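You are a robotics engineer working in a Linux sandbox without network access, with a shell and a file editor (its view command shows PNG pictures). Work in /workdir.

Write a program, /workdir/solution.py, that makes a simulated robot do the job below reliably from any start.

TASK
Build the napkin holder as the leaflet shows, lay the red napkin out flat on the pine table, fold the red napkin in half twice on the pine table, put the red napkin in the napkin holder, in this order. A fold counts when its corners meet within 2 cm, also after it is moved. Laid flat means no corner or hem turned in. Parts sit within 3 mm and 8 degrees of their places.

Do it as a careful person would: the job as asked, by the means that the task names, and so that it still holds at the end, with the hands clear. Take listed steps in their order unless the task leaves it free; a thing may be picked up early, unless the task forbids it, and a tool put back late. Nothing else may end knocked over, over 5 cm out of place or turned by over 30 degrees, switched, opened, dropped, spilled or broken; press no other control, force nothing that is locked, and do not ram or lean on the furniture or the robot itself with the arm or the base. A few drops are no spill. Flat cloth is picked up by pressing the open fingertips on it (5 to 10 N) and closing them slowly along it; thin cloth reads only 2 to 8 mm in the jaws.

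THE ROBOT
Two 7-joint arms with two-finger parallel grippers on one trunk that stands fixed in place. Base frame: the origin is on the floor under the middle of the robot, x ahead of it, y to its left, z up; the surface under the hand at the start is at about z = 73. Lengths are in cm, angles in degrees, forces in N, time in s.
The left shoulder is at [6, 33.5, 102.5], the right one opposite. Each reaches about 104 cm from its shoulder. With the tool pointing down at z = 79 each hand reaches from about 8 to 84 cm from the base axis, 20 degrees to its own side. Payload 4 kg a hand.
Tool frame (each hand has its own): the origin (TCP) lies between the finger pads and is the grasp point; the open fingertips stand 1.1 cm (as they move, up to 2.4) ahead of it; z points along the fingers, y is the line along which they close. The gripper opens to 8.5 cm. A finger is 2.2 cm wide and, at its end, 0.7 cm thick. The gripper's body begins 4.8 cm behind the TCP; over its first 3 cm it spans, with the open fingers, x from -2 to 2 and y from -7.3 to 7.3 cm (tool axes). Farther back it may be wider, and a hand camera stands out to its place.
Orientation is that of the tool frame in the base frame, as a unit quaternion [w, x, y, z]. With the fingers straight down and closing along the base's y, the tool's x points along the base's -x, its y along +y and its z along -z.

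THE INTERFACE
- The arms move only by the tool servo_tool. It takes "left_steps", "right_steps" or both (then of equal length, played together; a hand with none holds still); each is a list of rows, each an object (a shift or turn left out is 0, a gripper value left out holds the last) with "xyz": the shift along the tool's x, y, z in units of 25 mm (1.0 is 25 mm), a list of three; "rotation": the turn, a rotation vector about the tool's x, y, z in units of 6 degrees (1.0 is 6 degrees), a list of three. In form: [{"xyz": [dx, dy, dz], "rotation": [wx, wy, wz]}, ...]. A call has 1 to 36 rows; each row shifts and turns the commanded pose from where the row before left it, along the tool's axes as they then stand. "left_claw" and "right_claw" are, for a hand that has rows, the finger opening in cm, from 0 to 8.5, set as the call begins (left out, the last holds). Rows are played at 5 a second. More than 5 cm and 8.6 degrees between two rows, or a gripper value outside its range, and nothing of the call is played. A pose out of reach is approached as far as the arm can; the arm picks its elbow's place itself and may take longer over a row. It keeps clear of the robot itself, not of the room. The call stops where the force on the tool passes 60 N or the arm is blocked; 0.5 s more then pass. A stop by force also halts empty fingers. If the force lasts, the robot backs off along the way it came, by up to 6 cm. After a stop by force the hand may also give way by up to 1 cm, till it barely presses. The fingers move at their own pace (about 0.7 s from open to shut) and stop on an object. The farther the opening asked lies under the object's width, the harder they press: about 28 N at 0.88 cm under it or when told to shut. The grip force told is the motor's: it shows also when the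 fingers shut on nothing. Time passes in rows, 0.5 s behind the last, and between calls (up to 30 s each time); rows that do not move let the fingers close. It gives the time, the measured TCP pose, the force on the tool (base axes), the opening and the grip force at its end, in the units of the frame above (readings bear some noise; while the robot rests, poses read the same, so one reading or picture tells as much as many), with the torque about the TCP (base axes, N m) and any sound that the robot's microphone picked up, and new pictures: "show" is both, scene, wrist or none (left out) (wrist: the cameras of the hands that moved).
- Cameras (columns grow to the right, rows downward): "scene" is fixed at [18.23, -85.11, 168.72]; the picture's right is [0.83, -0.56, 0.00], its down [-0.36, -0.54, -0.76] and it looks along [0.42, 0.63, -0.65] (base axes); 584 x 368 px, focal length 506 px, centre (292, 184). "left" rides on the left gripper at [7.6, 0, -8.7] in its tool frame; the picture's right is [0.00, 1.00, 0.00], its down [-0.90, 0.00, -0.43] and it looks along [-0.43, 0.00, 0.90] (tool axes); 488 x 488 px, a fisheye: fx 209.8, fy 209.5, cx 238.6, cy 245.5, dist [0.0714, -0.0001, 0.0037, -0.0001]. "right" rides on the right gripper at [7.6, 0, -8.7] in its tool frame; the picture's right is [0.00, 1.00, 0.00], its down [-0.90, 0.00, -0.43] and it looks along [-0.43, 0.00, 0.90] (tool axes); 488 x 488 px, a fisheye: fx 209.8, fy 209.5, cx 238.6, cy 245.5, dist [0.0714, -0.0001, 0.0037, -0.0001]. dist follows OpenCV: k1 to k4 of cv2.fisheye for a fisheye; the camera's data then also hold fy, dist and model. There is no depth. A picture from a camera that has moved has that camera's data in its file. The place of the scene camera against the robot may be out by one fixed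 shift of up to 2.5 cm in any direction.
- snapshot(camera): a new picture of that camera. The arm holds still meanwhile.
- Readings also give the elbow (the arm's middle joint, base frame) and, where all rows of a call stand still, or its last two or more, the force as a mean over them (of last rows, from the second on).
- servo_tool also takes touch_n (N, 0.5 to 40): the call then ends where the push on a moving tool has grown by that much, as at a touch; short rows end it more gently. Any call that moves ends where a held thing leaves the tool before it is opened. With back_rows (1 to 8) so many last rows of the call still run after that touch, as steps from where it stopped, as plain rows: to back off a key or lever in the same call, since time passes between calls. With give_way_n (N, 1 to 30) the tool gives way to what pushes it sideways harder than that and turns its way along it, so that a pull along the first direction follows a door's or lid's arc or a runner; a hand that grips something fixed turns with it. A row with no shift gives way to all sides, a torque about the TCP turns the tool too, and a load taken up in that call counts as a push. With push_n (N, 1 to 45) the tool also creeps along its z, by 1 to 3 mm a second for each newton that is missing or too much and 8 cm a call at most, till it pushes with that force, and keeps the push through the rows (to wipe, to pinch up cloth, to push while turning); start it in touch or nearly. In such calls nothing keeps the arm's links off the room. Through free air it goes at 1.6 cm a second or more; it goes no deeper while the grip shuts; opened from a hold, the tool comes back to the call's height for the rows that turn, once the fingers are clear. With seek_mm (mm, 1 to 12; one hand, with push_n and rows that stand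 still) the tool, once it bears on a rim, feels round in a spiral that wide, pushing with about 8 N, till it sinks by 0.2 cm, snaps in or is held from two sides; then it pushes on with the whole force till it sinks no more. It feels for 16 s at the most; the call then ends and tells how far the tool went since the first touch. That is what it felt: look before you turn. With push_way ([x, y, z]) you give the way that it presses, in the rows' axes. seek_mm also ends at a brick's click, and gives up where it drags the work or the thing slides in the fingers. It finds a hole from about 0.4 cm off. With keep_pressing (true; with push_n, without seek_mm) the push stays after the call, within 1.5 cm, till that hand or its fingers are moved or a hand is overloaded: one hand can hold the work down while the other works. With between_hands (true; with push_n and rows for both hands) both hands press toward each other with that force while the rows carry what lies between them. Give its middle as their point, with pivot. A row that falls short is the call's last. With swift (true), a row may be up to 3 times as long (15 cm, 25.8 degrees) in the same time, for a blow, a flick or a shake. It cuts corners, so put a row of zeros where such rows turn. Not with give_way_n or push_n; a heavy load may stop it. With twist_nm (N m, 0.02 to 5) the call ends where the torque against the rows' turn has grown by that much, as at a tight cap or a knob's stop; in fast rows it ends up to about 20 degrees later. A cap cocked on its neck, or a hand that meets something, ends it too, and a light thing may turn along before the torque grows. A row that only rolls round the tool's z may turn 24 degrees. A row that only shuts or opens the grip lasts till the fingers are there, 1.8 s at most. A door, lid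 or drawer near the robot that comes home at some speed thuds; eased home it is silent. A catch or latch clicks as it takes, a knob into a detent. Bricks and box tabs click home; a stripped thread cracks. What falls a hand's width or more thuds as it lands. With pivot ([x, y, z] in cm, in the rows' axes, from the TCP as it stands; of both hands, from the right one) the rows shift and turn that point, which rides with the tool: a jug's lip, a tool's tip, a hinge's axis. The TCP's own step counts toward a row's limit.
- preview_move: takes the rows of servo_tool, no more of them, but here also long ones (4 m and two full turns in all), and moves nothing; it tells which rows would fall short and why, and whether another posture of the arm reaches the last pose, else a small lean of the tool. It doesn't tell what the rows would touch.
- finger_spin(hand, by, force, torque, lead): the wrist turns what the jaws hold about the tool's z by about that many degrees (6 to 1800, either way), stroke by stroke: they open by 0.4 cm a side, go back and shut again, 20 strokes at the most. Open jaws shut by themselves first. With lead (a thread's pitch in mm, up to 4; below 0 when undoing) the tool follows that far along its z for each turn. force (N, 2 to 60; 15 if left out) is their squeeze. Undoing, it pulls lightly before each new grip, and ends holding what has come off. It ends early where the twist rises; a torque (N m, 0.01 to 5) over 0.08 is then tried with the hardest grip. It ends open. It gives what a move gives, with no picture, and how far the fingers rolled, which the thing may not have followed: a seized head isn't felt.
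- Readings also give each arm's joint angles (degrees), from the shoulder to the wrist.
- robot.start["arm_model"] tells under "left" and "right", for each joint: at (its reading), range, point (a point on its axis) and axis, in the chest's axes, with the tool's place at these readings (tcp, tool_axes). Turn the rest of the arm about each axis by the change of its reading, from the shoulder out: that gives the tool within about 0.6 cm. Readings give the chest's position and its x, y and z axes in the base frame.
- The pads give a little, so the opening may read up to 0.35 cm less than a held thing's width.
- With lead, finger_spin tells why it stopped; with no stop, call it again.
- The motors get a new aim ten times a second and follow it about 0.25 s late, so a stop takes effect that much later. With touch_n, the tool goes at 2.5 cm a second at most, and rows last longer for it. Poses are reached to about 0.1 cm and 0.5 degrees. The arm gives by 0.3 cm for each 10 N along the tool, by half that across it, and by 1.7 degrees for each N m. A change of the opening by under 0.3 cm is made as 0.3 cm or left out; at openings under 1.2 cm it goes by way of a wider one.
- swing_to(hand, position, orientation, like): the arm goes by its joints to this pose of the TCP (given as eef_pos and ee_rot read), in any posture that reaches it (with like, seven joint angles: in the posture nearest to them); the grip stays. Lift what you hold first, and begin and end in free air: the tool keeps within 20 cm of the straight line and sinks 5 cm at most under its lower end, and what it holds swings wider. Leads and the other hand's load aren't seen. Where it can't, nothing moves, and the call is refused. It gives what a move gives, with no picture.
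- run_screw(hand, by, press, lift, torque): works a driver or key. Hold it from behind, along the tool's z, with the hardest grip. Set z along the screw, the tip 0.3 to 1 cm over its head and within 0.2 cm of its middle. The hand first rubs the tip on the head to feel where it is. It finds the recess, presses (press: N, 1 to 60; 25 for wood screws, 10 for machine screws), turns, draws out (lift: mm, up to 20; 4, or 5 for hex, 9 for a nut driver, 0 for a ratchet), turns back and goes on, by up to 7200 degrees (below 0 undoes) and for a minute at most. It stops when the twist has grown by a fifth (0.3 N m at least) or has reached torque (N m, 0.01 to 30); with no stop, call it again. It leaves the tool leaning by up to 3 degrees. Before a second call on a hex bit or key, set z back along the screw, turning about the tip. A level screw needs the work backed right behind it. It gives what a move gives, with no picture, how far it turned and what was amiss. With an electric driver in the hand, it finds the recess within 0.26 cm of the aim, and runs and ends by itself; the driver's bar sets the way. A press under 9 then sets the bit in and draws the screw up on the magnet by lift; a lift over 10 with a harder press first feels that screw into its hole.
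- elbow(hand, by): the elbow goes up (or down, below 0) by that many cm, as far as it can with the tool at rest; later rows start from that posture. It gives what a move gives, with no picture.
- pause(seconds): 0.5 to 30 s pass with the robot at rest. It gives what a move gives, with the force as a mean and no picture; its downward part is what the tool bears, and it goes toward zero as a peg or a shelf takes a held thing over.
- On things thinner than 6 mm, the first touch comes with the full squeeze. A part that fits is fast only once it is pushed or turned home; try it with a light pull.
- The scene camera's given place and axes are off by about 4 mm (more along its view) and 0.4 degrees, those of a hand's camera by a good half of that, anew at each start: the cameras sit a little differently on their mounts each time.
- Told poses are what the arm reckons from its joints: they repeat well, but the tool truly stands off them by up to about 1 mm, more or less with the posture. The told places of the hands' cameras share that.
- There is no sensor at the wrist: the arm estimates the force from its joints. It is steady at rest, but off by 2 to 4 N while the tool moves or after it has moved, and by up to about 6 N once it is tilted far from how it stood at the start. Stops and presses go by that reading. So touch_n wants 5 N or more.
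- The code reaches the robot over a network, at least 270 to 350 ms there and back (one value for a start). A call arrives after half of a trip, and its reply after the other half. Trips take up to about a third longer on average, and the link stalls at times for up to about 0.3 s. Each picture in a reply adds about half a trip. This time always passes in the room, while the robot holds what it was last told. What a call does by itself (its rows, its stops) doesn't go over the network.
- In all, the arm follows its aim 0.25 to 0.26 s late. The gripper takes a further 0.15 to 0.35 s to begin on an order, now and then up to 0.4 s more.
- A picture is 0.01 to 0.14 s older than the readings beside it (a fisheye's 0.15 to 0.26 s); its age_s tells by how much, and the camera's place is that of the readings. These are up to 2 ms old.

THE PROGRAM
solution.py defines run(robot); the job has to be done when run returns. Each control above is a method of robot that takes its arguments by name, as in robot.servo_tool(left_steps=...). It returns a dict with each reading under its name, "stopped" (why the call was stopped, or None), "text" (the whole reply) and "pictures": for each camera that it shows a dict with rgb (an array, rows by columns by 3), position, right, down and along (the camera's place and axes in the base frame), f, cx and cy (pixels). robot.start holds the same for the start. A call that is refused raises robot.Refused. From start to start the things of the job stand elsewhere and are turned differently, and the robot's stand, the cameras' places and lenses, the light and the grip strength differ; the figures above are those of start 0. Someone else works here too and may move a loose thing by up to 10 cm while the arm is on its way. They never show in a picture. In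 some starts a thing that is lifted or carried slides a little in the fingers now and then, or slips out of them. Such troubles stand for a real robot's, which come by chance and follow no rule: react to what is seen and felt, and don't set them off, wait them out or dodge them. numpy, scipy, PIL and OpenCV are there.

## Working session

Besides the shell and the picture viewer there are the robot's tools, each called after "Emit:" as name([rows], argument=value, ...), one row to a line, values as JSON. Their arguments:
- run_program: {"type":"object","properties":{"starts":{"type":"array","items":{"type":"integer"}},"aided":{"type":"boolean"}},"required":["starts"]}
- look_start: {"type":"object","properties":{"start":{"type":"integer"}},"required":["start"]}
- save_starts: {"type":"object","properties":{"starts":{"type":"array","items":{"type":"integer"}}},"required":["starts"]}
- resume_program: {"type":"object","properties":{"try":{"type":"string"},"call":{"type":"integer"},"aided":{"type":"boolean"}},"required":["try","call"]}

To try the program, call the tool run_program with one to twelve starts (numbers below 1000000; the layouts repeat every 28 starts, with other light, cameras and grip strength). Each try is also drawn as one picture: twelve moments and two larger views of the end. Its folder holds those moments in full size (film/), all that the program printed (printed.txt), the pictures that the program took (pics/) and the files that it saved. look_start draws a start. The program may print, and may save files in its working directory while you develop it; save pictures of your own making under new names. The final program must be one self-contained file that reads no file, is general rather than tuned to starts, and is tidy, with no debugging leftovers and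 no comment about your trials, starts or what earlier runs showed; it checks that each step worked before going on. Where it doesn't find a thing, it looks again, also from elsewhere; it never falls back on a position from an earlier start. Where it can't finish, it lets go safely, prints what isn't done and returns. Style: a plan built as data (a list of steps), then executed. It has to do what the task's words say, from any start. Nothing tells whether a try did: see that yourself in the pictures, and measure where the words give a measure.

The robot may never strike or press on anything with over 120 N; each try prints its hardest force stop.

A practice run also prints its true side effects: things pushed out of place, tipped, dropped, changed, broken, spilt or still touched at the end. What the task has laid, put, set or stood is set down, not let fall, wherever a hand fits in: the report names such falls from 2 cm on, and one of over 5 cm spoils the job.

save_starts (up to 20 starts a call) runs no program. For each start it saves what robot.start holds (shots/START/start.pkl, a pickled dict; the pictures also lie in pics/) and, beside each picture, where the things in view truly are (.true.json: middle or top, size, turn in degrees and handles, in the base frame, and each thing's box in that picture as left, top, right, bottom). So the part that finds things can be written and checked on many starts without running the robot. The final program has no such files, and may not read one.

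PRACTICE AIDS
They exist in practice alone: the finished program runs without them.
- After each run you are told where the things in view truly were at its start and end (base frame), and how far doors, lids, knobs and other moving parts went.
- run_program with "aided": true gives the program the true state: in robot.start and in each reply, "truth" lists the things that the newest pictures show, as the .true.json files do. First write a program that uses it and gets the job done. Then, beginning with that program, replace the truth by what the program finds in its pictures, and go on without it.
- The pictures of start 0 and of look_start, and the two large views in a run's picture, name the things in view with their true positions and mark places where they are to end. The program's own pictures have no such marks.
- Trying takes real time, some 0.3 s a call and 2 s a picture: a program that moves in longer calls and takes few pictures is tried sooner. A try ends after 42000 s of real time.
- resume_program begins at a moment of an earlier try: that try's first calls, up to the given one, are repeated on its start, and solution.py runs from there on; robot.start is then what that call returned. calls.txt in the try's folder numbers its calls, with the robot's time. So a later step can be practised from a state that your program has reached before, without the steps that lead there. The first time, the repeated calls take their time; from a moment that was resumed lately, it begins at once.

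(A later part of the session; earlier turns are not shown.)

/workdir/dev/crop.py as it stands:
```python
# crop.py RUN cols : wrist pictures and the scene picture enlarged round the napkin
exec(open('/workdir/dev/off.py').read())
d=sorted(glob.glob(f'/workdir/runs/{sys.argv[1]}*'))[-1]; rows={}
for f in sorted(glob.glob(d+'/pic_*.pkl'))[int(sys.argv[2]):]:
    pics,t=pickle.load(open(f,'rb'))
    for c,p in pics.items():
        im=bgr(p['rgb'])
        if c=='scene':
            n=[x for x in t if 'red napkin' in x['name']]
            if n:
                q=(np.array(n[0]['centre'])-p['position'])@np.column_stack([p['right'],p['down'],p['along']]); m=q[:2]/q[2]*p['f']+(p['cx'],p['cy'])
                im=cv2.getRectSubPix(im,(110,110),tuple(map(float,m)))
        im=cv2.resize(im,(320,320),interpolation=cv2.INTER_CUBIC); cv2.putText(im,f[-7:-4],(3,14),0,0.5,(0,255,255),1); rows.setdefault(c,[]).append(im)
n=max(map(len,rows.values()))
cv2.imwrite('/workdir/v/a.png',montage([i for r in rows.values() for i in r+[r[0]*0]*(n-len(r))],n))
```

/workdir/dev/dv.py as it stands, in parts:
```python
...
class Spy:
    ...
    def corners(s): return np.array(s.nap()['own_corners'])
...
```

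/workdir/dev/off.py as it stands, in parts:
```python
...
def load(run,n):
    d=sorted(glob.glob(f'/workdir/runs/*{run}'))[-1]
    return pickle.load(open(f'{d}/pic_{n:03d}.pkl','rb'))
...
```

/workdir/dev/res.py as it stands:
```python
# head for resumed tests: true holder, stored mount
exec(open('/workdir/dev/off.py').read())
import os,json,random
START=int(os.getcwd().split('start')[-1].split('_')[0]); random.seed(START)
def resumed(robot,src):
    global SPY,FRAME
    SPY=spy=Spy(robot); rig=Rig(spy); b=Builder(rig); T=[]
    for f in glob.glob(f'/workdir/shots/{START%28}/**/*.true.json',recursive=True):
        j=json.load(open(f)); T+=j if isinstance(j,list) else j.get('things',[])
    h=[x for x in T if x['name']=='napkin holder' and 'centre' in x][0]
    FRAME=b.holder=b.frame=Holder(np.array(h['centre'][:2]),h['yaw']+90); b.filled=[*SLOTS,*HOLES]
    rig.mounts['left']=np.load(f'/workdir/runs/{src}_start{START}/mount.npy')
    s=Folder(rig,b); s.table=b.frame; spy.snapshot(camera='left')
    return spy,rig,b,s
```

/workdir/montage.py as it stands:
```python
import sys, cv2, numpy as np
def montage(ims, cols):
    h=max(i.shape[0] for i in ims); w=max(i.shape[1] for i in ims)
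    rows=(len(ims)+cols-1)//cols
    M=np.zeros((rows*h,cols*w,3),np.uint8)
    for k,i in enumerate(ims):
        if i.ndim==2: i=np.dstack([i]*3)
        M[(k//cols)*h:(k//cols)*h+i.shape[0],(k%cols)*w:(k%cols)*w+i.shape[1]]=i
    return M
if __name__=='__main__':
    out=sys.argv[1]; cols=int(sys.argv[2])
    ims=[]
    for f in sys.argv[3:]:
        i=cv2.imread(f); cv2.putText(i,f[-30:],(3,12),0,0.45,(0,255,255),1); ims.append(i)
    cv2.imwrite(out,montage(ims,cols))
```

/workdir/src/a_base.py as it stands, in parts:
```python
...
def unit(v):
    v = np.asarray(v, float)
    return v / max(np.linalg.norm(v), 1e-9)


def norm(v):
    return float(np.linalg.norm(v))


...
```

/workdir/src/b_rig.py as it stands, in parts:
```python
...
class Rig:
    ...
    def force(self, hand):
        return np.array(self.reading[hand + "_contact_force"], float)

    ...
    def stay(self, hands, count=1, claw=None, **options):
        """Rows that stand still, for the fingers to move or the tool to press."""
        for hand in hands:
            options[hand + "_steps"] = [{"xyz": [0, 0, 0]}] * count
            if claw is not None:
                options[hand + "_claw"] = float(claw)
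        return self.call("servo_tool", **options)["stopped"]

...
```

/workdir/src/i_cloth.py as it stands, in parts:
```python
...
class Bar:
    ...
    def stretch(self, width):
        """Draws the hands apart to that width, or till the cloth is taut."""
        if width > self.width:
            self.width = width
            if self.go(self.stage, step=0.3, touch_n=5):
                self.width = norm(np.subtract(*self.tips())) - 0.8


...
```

View /workdir/v/a.png

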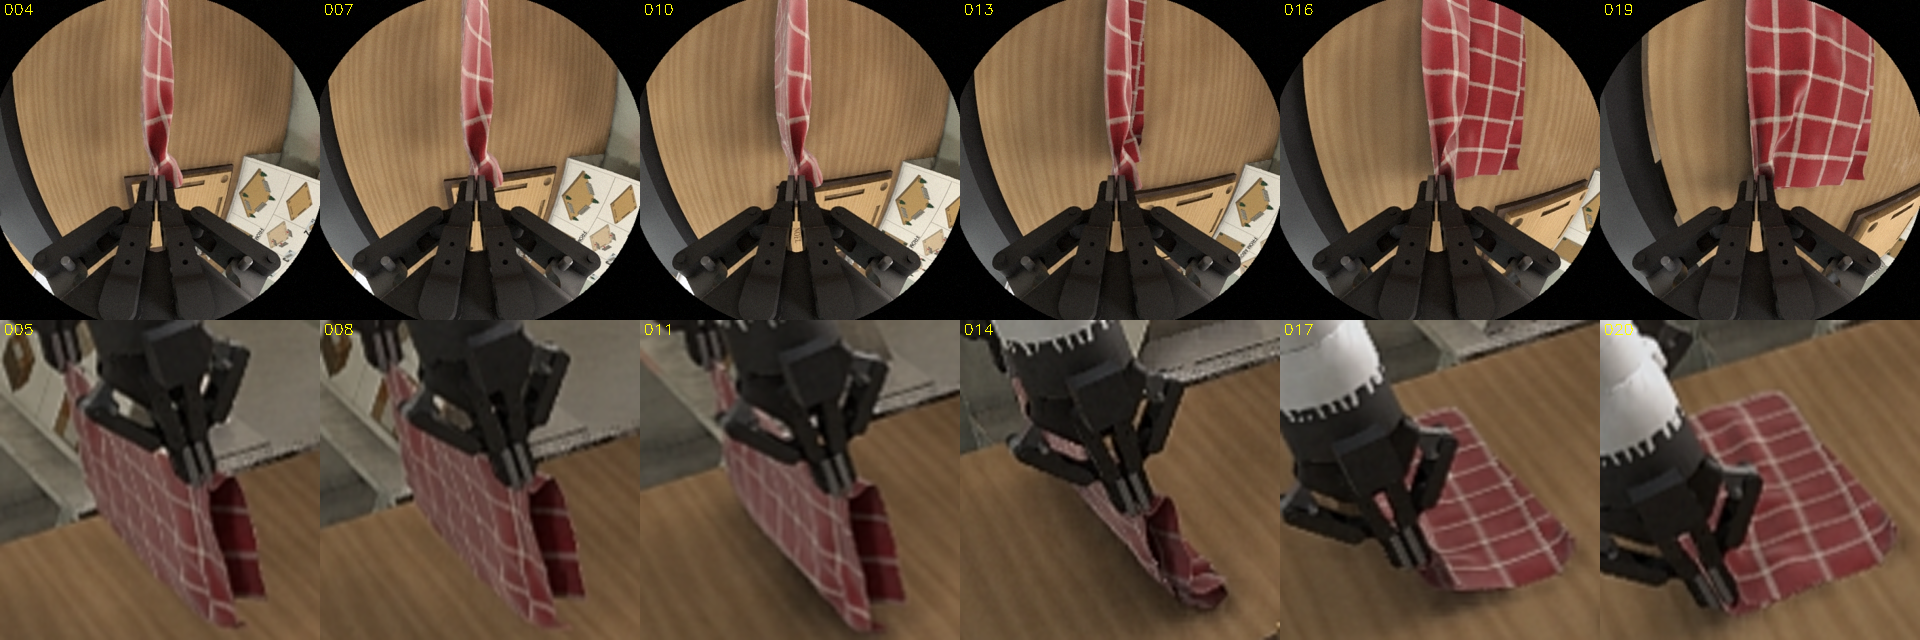

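```bash
cd /workdir && cat > solution.py <<'E'
exec(open('/workdir/dev/res.py').read())
def run(robot):
    spy,rig,b,s=resumed(robot,'042')
    def see(tag):
        spy.snapshot(camera='right'); spy.snapshot(camera='scene'); print(tag,spy.n,spy.corners()[:,2].tolist(),round(bar.width,1),rig.force('left'),rig.force('right'))
    bar=Bar(rig,s.table); u,v,h,a=bar.stage
    see('start')
    bar.width-=4; bar.go(bar.stage,step=0.6); see('slack')
    bar.width+=4; bar.go(bar.stage,step=0.6); see('back')
    bar.stretch(bar.width+1); see('stretch')
    bar.go((u,v,h+8,a),(u,v,h,a),(u,v,h+8,a),(u,v,h,a),step=4.5); see('shake')
    bar.go((u+8,v,h,a),(u,v,h,a),(u+8,v,h,a),(u,v,h,a),step=4.5); rig.stay(HANDS,5); see('sway')
    bar.go((u,v,h+12,a),(u,v,h,a),(u,v,h+12,a),(u,v,h,a),step=9.9,swift=True); see('swift')
E
```

```text
(no output)
```

Emit:
resume_program(try="042_start9", call=67, aided=true)

```text
start 9: the program ran to its end; ended at 188 s after 24 calls; force stops 0; side effects: napkin is still touched; picture: runs/045_start9/film.png
truly, at the start (base frame, cm): napkin holder middle [62.5, -2.6, 75.0], turned -87.0 degrees; long picket fence middle [76.3, -24.7, 76.3], turned -87.0 degrees; long picket fence middle [71.1, -24.9, 76.3], turned -87.0 degrees; long picket fence middle [62.0, -31.5, 76.3], turned -165.0 degrees; turned green tree middle [77.2, -40.9, 74.3], turned -1.0 degrees; turned green tree middle [59.3, -22.6, 77.4], turned 110.0 degrees; turned green tree middle [42.6, -24.1, 76.2], turned -164.0 degrees; turned green tree middle [46.6, -14.9, 76.2], turned -57.0 degrees; red napkin middle [74.1, 35.9, 74.7], its own corners [[76.6, 38.3, 73.1], [82.1, 32.9, 73.6], [71.5, 30.0, 73.1], [66.7, 46.8, 73.1]], 30% lying open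; pine table top [61.0, -23.5, 73.0], turned -89.0 degrees; napkin holder top [62.5, -2.6, 75.8], turned -87.0 degrees; brown project board middle [63.0, -10.9, 73.6], turned -87.0 degrees
truly, at the end (base frame, cm): napkin holder middle [62.5, -2.6, 75.0], turned -87.0 degrees; long picket fence middle [76.3, -24.7, 76.3], turned -87.0 degrees; long picket fence middle [71.1, -24.9, 76.3], turned -87.0 degrees; long picket fence middle [62.0, -31.5, 76.3], turned -165.0 degrees; turned green tree middle [77.2, -40.9, 74.3], turned -1.0 degrees; turned green tree middle [59.3, -22.6, 77.4], turned 110.0 degrees; turned green tree middle [42.6, -24.1, 76.2], turned -164.0 degrees; turned green tree middle [46.6, -14.9, 76.2], turned -57.0 degrees; red napkin middle [52.0, 33.8, 85.6], its own corners [[51.9, 48.6, 77.7], [55.5, 18.9, 80.4], [53.9, 19.6, 78.3], [51.4, 49.3, 77.6]], 8% lying open; pine table top [61.0, -23.5, 73.0], turned -89.0 degrees; napkin holder top [62.5, -2.6, 75.8], turned -87.0 degrees; carton leaflet middle [65.2, 82.9, 86.3], turned -89.0 degrees; brown project board middle [63.0, -10.9, 73.6], turned -87.0 degrees
start 5 [77.7, 80.4, 78.3, 77.7] 28.7 [-2.4 -0.3  1.8] [ 0.  -1.  -1.8]
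slack 8 [78.1, 80.5, 78.6, 78.3] 24.7 [-0.4  0.5  0.8] [-2.  -1.5 -0.3]
back 11 [77.6, 80.3, 78.2, 77.7] 28.7 [ 1.2 -2.5  0.6] [-0.9 -0.8 -0.8]
stretch 14 [77.6, 80.3, 78.2, 77.6] 29.7 [ 1.1 -5.  -0.1] [-1.6  1.2 -1.2]
shake 17 [77.8, 80.4, 78.3, 77.7] 29.7 [-0.3 -3.7 -0.3] [-0.3  2.1 -0.3]
sway 21 [77.7, 80.2, 78.2, 77.6] 29.7 [-1.2 -3.8  0.7] [-1.6  2.3 -0.8]
swift 24 [77.7, 80.3, 78.3, 77.6] 29.7 [-0.4 -3.1  1.1] [-1.4  2.7 -0.5]
```

```bash
cd /workdir && python dev/crop.py 045 3
```

```text
(no output)
```

View /workdir/v/a.png

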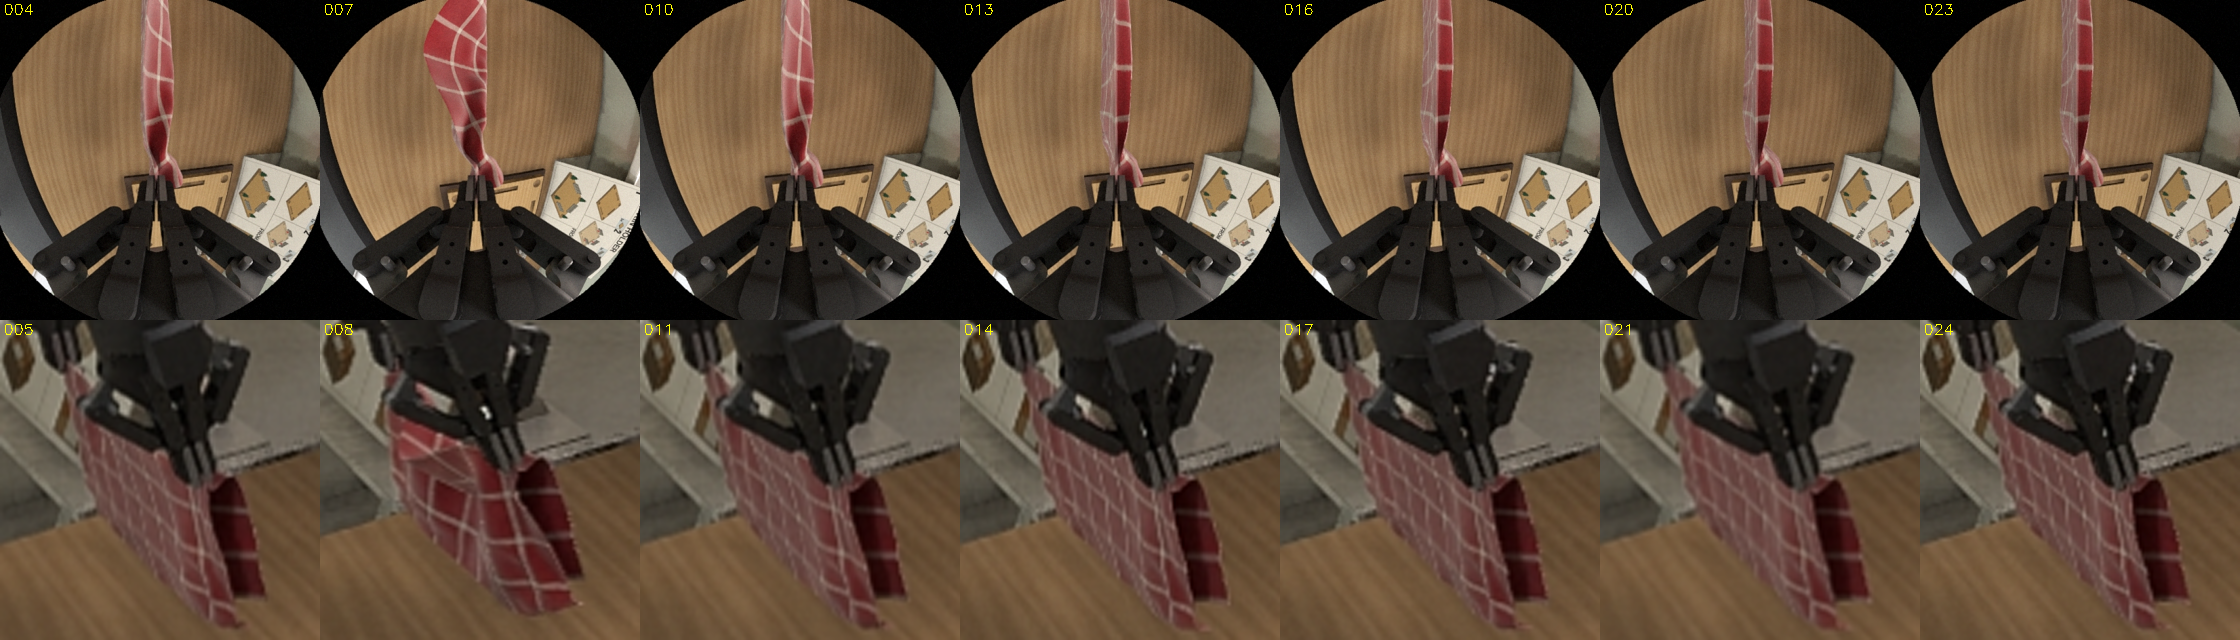

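```bash
cd /workdir && cat > dev/t_pinch.py <<'E'
exec(open('/workdir/dev/off.py').read())
import re
for d in sorted(sum((glob.glob(f'/workdir/runs/{r}_*') for r in sys.argv[1:]),[])):
    L=open(d+'/log.txt').read().split('\n')
    for i,l in enumerate(L):
        if '>> pinched' not in l: continue
        prev=[x for x in L[max(0,i-8):i] if 'push_n' in x]
        w=re.search(r' w ([\d.]+)',prev[0])
        if not 4.25<float(w[1])<4.7 or len(prev)<3: continue
        n=[int(x.split()[0]) for x in L[:i] if ' snaps ' in x][-1]
        c=np.array([x for x in pickle.load(open(f'{d}/pic_{n:03d}.pkl','rb'))[1] if 'red napkin' in x['name']][0]['own_corners'])[:,:2]
        out=[]
        for h in 'lr':
            m=re.search(rf'\| {h} (\[[^]]*\]) w ([\d.]+) g ([\d.]+)',prev[-1]); p=np.array(eval(m[1]))[:2]
            k=min(range(4),key=lambda k:norm((c[k]+c[(k+1)%4])/2-p)); a,b=c[k],c[(k+1)%4]; way=unit(a-b); way*=np.sign(way[0]); mid=(a+b)/2
            out.append(f'{h} hem{k} along {(p-mid)@way:5.2f} in {(p-mid)@unit(c.mean(0)-mid):4.2f} len {norm(a-b):.1f} w {m[2]:4s} g {m[3]:4s}')
        nxt=[x for x in L[i+1:i+25] if '>> F1' in x or '>> STEP' in x]
        print(d[-11:].strip('/'),n,*out,nxt[0][10:55] if nxt else '')
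E
python dev/t_pinch.py 035 037 040 041 042
```

```text
Traceback (most recent call last):
  File "/workdir/dev/t_pinch.py", line 10, in <module>
    n=[int(x.split()[0]) for x in L[:i] if ' snaps ' in x][-1]
      ~~~~~~~~~~~~~~~~~~~~~~~~~~~~~~~~~~~~~~~~~~~~~~~~~~~~^^^^
IndexError: list index out of range
```

```bash
cd /workdir && sed -i "s/if ' snaps ' in x\]/if ' snaps' in x or \"'show'\" in x]/" dev/t_pinch.py && python dev/t_pinch.py 035 037 040 041 042
```

```text
Traceback (most recent call last):
  File "/workdir/dev/t_pinch.py", line 14, in <module>
    m=re.search(rf'\| {h} (\[[^]]*\]) w ([\d.]+) g ([\d.]+)',prev[-1]); p=np.array(eval(m[1]))[:2]
                                                                                        ~^^^
TypeError: 'NoneType' object is not subscriptable
```

```bash
cd /workdir && sed -i "s/or len(prev)<3: continue/or len(prev)<3 or not ('| l' in prev[-1] and '| r' in prev[-1]): continue/" dev/t_pinch.py && python dev/t_pinch.py 035 037 040 041 042
```

```text
037_start0 54 l hem3 along -0.04 in 1.60 len 31.2 w 0.33 g 5.4  r hem1 along -0.48 in 1.59 len 31.4 w 0.25 g 6.6  4 0-3 0.9 -0.8 0.0 | 1-2 0.3 1.3 -0.1 top 74.
037_start20 54 l hem3 along -0.25 in 1.43 len 31.3 w 0.24 g 5.6  r hem1 along -0.25 in 1.13 len 31.4 w 0.2  g 40.8 1 0-3 0.4 -0.8 0.0 | 1-2 0.5 -0.5 0.0 top 74.
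037_start22 54 l hem3 along -0.23 in 1.55 len 31.5 w 0.43 g 4.2  r hem1 along -0.11 in 1.29 len 31.6 w 0.4  g 3.5  1 0-3 0.5 -1.1 0.0 | 1-2 0.6 -0.8 0.0 top 74.
037_start25 54 l hem3 along  0.10 in 1.19 len 30.6 w 0.2  g 31.5 r hem1 along -0.08 in 1.20 len 31.4 w 0.2  g 11.7 1 0-3 0.7 -1.1 0.0 | 1-2 0.6 -0.4 0.0 top 74.
037_start25 74 l hem0 along -0.49 in -1.59 len 31.6 w 0.32 g 13.0 r hem0 along -0.13 in -9.56 len 31.6 w 0.28 g 13.7 
037_start8 54 l hem3 along -0.39 in 1.51 len 31.4 w 0.2  g 35.6 r hem1 along -0.29 in 1.13 len 31.4 w 0.2  g 35.6 1 0-3 0.6 -1.2 0.0 | 1-2 0.8 -0.7 -0.1 top 74
037_start9 56 l hem3 along -0.41 in 1.22 len 31.3 w 0.17 g 44.9 r hem1 along -0.30 in 1.19 len 31.6 w 0.17 g 44.9 3 0-3 0.6 -0.5 -0.1 | 1-2 -0.1 -1.0 -0.1 top 
037_start9 76 l hem0 along -0.39 in -0.87 len 31.7 w 0.23 g 44.6 r hem0 along -0.13 in -12.22 len 31.7 w 0.26 g 9.4  
040_start0 53 l hem3 along  0.01 in 1.47 len 31.4 w 0.45 g 4.2  r hem1 along -0.12 in 1.56 len 31.8 w 0.2  g 27.8 9 0-3 -0.1 0.5 0.1 | 1-2 0.9 0.7 0.2 top 74.5
040_start20 55 l hem3 along  0.00 in 1.34 len 31.3 w 0.24 g 5.4  r hem1 along -0.01 in 1.11 len 31.4 w 0.24 g 6.0  1 0-3 -0.2 0.2 0.8 | 1-2 0.5 0.5 0.0 top 74.3
040_start22 53 l hem3 along -0.14 in 1.37 len 31.5 w 0.79 g 29.5 r hem1 along -0.12 in 1.30 len 31.6 w 0.49 g 3.8  
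041_start0 340 l hem3 along  0.17 in 1.38 len 31.4 w 0.2  g 27.9 r hem1 along  0.03 in 1.67 len 31.8 w 0.25 g 4.3  55 0-3 0.2 0.3 0.0 | 1-2 0.8 0.5 0.2 top 74.7
041_start10 365 l hem3 along  0.11 in 1.37 len 31.7 w 0.19 g 35.7 r hem1 along  0.28 in 1.08 len 31.8 w 0.19 g 35.6 80 0-3 0.3 0.3 0.0 | 1-2 0.4 0.7 0.1 top 74.2
041_start12 244 l hem3 along  0.20 in 1.65 len 31.4 w 0.2  g 35.5 r hem1 along  0.00 in 1.22 len 31.6 w 0.2  g 35.7 59 0-3 0.0 0.0 0.4 | 1-2 0.8 0.4 0.0 top 74.1
041_start17 251 l hem3 along  0.12 in 1.52 len 31.2 w 0.19 g 32.4 r hem1 along  0.16 in 1.17 len 31.7 w 0.24 g 6.1  66 0-3 0.1 0.4 0.0 | 1-2 0.2 0.5 0.1 top 74.2
041_start23 314 l hem3 along  0.15 in 1.36 len 31.3 w 0.23 g 6.0  r hem1 along  0.14 in 1.00 len 31.6 w 0.2  g 34.2 29 0-3 0.3 -0.1 0.0 | 1-2 0.4 0.3 0.0 top 74.
041_start25 270 l hem3 along  0.33 in 1.34 len 30.9 w 0.2  g 10.8 r hem1 along  0.08 in 1.14 len 31.6 w 0.2  g 32.2 85 0-3 -0.0 -0.6 1.1 | 1-2 -2.2 -0.3 0.2 top 
041_start5 324 l hem3 along  0.03 in 1.47 len 31.4 w 0.2  g 40.0 r hem1 along  0.14 in 1.37 len 31.6 w 0.2  g 11.8 39 0-3 0.4 0.3 0.6 | 1-2 0.7 0.6 0.0 top 74.3
041_start6 366 l hem3 along  0.12 in 1.35 len 31.3 w 0.19 g 37.0 r hem1 along  0.18 in 1.35 len 31.6 w 0.23 g 13.6 81 0-3 0.4 0.5 0.8 | 1-2 1.1 1.0 0.2 top 74.5
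041_start6 736 l hem0 along  0.74 in 1.31 len 31.5 w 0.95 g 35.7 r hem2 along  0.49 in 1.09 len 31.4 w 0.61 g 19.6  lay the napkin out flat
041_start6 781 l hem3 along  0.13 in 1.14 len 31.3 w 0.19 g 36.9 r hem1 along  0.10 in 1.34 len 31.4 w 0.19 g 37.1 96 0-3 0.6 0.5 0.7 | 1-2 0.7 0.3 0.0 top 74.4
041_start8 307 l hem3 along -0.07 in 1.51 len 31.5 w 0.2  g 35.6 r hem1 along -0.04 in 1.24 len 31.3 w 0.2  g 35.9 22 0-3 0.7 -0.2 0.0 | 1-2 0.6 0.4 0.0 top 74.
042_start0 56 l hem3 along  0.31 in 1.61 len 31.3 w 0.2  g 11.4 r hem1 along  0.13 in 1.68 len 31.8 w 0.2  g 10.7 1 0-3 -0.1 0.2 0.0 | 1-2 0.3 0.2 0.1 top 74.1
042_start10 58 l hem3 along  0.11 in 1.35 len 31.5 w 0.19 g 35.4 r hem1 along  0.44 in 1.16 len 31.8 w 0.24 g 3.9  3 0-3 0.2 0.4 0.0 | 1-2 0.2 0.3 0.1 top 74.0 
042_start12 58 l hem3 along  0.31 in 1.40 len 31.2 w 0.2  g 12.5 r hem1 along  0.52 in 1.17 len 31.4 w 0.2  g 11.2 3 0-3 0.4 -0.2 0.6 | 1-2 -0.0 0.1 0.1 top 74.
042_start17 56 l hem3 along  0.23 in 1.51 len 31.2 w 0.19 g 31.6 r hem1 along  0.14 in 1.14 len 31.8 w 0.19 g 35.7 1 0-3 0.3 0.1 0.0 | 1-2 0.2 0.2 0.0 top 74.2 
042_start20 56 l hem3 along  0.08 in 1.31 len 31.3 w 0.16 g 41.3 r hem1 along  0.03 in 1.27 len 31.4 w 0.2  g 40.6 1 0-3 0.1 0.4 0.8 | 1-2 0.9 0.6 0.0 top 74.3 
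042_start22 56 l hem3 along  0.02 in 1.45 len 31.4 w 0.2  g 34.4 r hem1 along  0.15 in 1.26 len 31.6 w 0.2  g 29.4 1 0-3 0.5 0.0 0.3 | 1-2 0.3 0.3 0.1 top 74.3 
042_start23 62 l hem3 along  0.19 in 1.63 len 31.4 w 0.2  g 35.1 r hem1 along  0.16 in 0.97 len 31.6 w 0.23 g 5.2  7 0-3 0.3 0.2 0.1 | 1-2 0.2 0.4 0.0 top 74.2 
042_start25 60 l hem3 along  0.42 in 1.22 len 30.9 w 0.2  g 31.7 r hem1 along  0.01 in 1.16 len 31.6 w 0.2  g 31.9 5 0-3 -0.3 -0.4 1.4 | 1-2 0.7 0.4 0.0 top 74.
042_start5 58 l hem3 along  0.10 in 1.45 len 31.5 w 0.2  g 8.8  r hem1 along  0.23 in 1.36 len 31.7 w 0.2  g 39.9 3 0-3 0.2 0.1 0.5 | 1-2 0.3 0.4 0.0 top 73.9 
042_start6 150 l hem0 along  0.19 in 1.26 len 31.5 w 0.23 g 4.8  r hem2 along  0.44 in 1.50 len 31.4 w 0.23 g 9.5  65 0-1 0.3 -0.5 0.0 | 3-2 -0.5 -0.5 0.2 top 7
042_start8 58 l hem3 along  0.13 in 1.62 len 31.4 w 0.2  g 36.0 r hem1 along  0.13 in 1.24 len 31.5 w 0.2  g 35.9 3 0-3 0.5 0.1 0.0 | 1-2 1.0 0.7 0.0 top 74.4 
042_start9 58 l hem3 along  0.27 in 1.32 len 31.2 w 0.2  g 8.0  r hem1 along  0.32 in 1.00 len 31.7 w 0.23 g 4.8  3 0-3 0.5 -0.5 0.0 | 1-2 -1.7 -1.2 -1.7 top 7
```

```bash
cd /workdir && cat dev/rows.sh; grep '>> \(look\|pinched\|band\|STOP\|lies\)' runs/042_start6/log.txt | cut -c1-150 | head -40; dev/rows.sh 042_start6 6 0.8 0
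```

```text
#!/bin/bash
# rows.sh RUNPREFIX [scale] [max cols] [skip]: one row of top pictures a start
rm -f /workdir/v/a.png; python - "$@" <<'P'
import sys,glob,cv2,numpy as np
sys.path.insert(0,'/workdir'); from montage import montage
pre=sys.argv[1] if sys.argv[1]!='last' else sorted(glob.glob('/workdir/runs/*'))[-1].split('/')[-1][:3]
sc=float(sys.argv[2]) if len(sys.argv)>2 else 1; mx=int(sys.argv[3]) if len(sys.argv)>3 else 8; skip=int(sys.argv[4]) if len(sys.argv)>4 else 0
rows=[]
for run in sorted(glob.glob(f'/workdir/runs/{pre}*')):
    fs=sorted(glob.glob(run+'/top_*.png')); fs=fs[skip:skip+mx] if skip>=0 else fs[-mx:]
    r=[cv2.resize(cv2.imread(f),None,fx=sc,fy=sc,interpolation=cv2.INTER_AREA) for f in fs]
    if r: cv2.putText(r[0],run.split('start')[-1],(4,r[0].shape[0]-6),0,0.6,(0,255,255),2); rows.append(r)
n=max(map(len,rows)); cv2.imwrite('/workdir/v/a.png',montage([im for r in rows for im in r+[np.zeros_like(r[0])]*(n-len(r))],n)); print(pre)
P
   >> look 12 0.33 top 78.4 err [25.7, 12.6, 12.6, 13.0] box [18.9 15.3 21.7 19.1] [3.8 1.7 2.3 0.5] short 12.1
   >> lies 616 0.69
   >> look 20 0.67 top 77.8 err [22.5, 4.1, 4.2, 11.3] box [32.1 29.8 15.6 32.2] [3.5 5.3 0.6 1.8] short 12.6
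   >> look 22 0.67 top 77.8 err [22.5, 4.1, 4.2, 11.3] box [32.1 29.6 15.8 32. ] [3.5 4.9 0.7 1.9] short 12.6
   >> lies 414 0.79
   >> pinched [0.23, 0.19]
   >> STOP stopped in row 7 (right hand): the force on the tool changed [-16.  37.  33.   0.]
   >> band 0.91 1.0 17.2
   >> look 42 0.64 top 76.0 err [8.3, 8.2, 10.0, 7.2] box [27.7 20.1 29.1 24.3] [1.2 1.7 0.4 0.7] short 6.5
   >> lies 398 0.88
   >> pinched [0.19, 0.27]
   >> STOP stopped in row 4 (left hand): the force on the tool changed  [-16.  37.  33.   0.]
   >> band 0.85 1.0 17.7
   >> look 62 0.6 top 75.2 err [8.5, 8.5, 15.3, 12.4] box [28.6 18.9 28.5 21.3] [0.6 0.5 0.2 0.3] short 8.2
   >> lies 422 0.99
   >> pinched [0.19, 0.23]
   >> STOP stopped in row 4 (right hand): the force on the tool changed [-16.  37.  33.   0.]
   >> band 0.87 1.0 15.7
   >> look 82 0.65 top 76.3 err [4.7, 4.7, 19.1, 8.4] box [27.1 30.3 27.2 18.8] [0.5 6.3 0.6 0.5] short 7.8
   >> lies 419 0.98
   >> pinched [0.19, 0.19]
   >> band 1.0 1.0 29.0
   >> look 102 0.77 top 74.3 err [10.4, 9.1, 1.2, 0.3] box [30.8 24.4 30.4 22.3] [0.8 0.7 0.4 0.4] short 5.0
   >> lies 336 0.96
   >> look 115 0.97 top 74.5 err [0.1, 0.1, 1.6, 0.5] box [30.6 30.3 30.1 31.3] [0.4 1.3 1.2 0.4] short 2.0
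   >> lies 523 0.98
   >> pinched [0.19, 0.19]
   >> band 1.0 1.0 29.7
   >> look 134 0.81 top 73.7 err [0.1, 9.4, 7.9, 0.1] box [30.3 25.1 30.8 23.9] [0.5 0.6 0.3 0.4] short 4.2
   >> lies 357 0.98
   >> look 147 1.0 top 73.6 err [0.2, 0.2, 0.4, 0.1] box [30.9 31.1 30.7 31.2] [0.4 0.4 0.3 0.3] short 0.6
   >> lies 540 1.0
   >> pinched [0.23, 0.23]
   >> look 165 0.5 top 74.6 err [31.5, 0.0, 0.0, 30.7] box [14.5 30.7 15.6 30.7] [0.4 0.3 0.3 0.2] short 8.5
   >> lies 696 0.97
   >> look 175 0.49 top 74.4 err [31.6, 0.6, 0.0, 30.7] box [14.5 30.1 15.5 30.2] [0.3 0.4 0.4 0.5] short 8.6
   >> lies 337 0.96
   >> look 212 0.26 top 74.7 err [15.2, 34.6, 34.8, 15.2] box [15.3 14.6 15.7 14.9] [0.6 0.9 0.2 0.3] short 11.6Traceback (most recent call last):
  File "<stdin>", line 4, in <module>
ValueError: invalid literal for int() with base 10: '0.8'
```

View /workdir/v/a.png

```text
The path /workdir/v/a.png does not exist. Please provide a valid path.
```

```bash
cd /workdir && dev/rows.sh 042_start6 0.8 7 0
```

```text
042_start6
```

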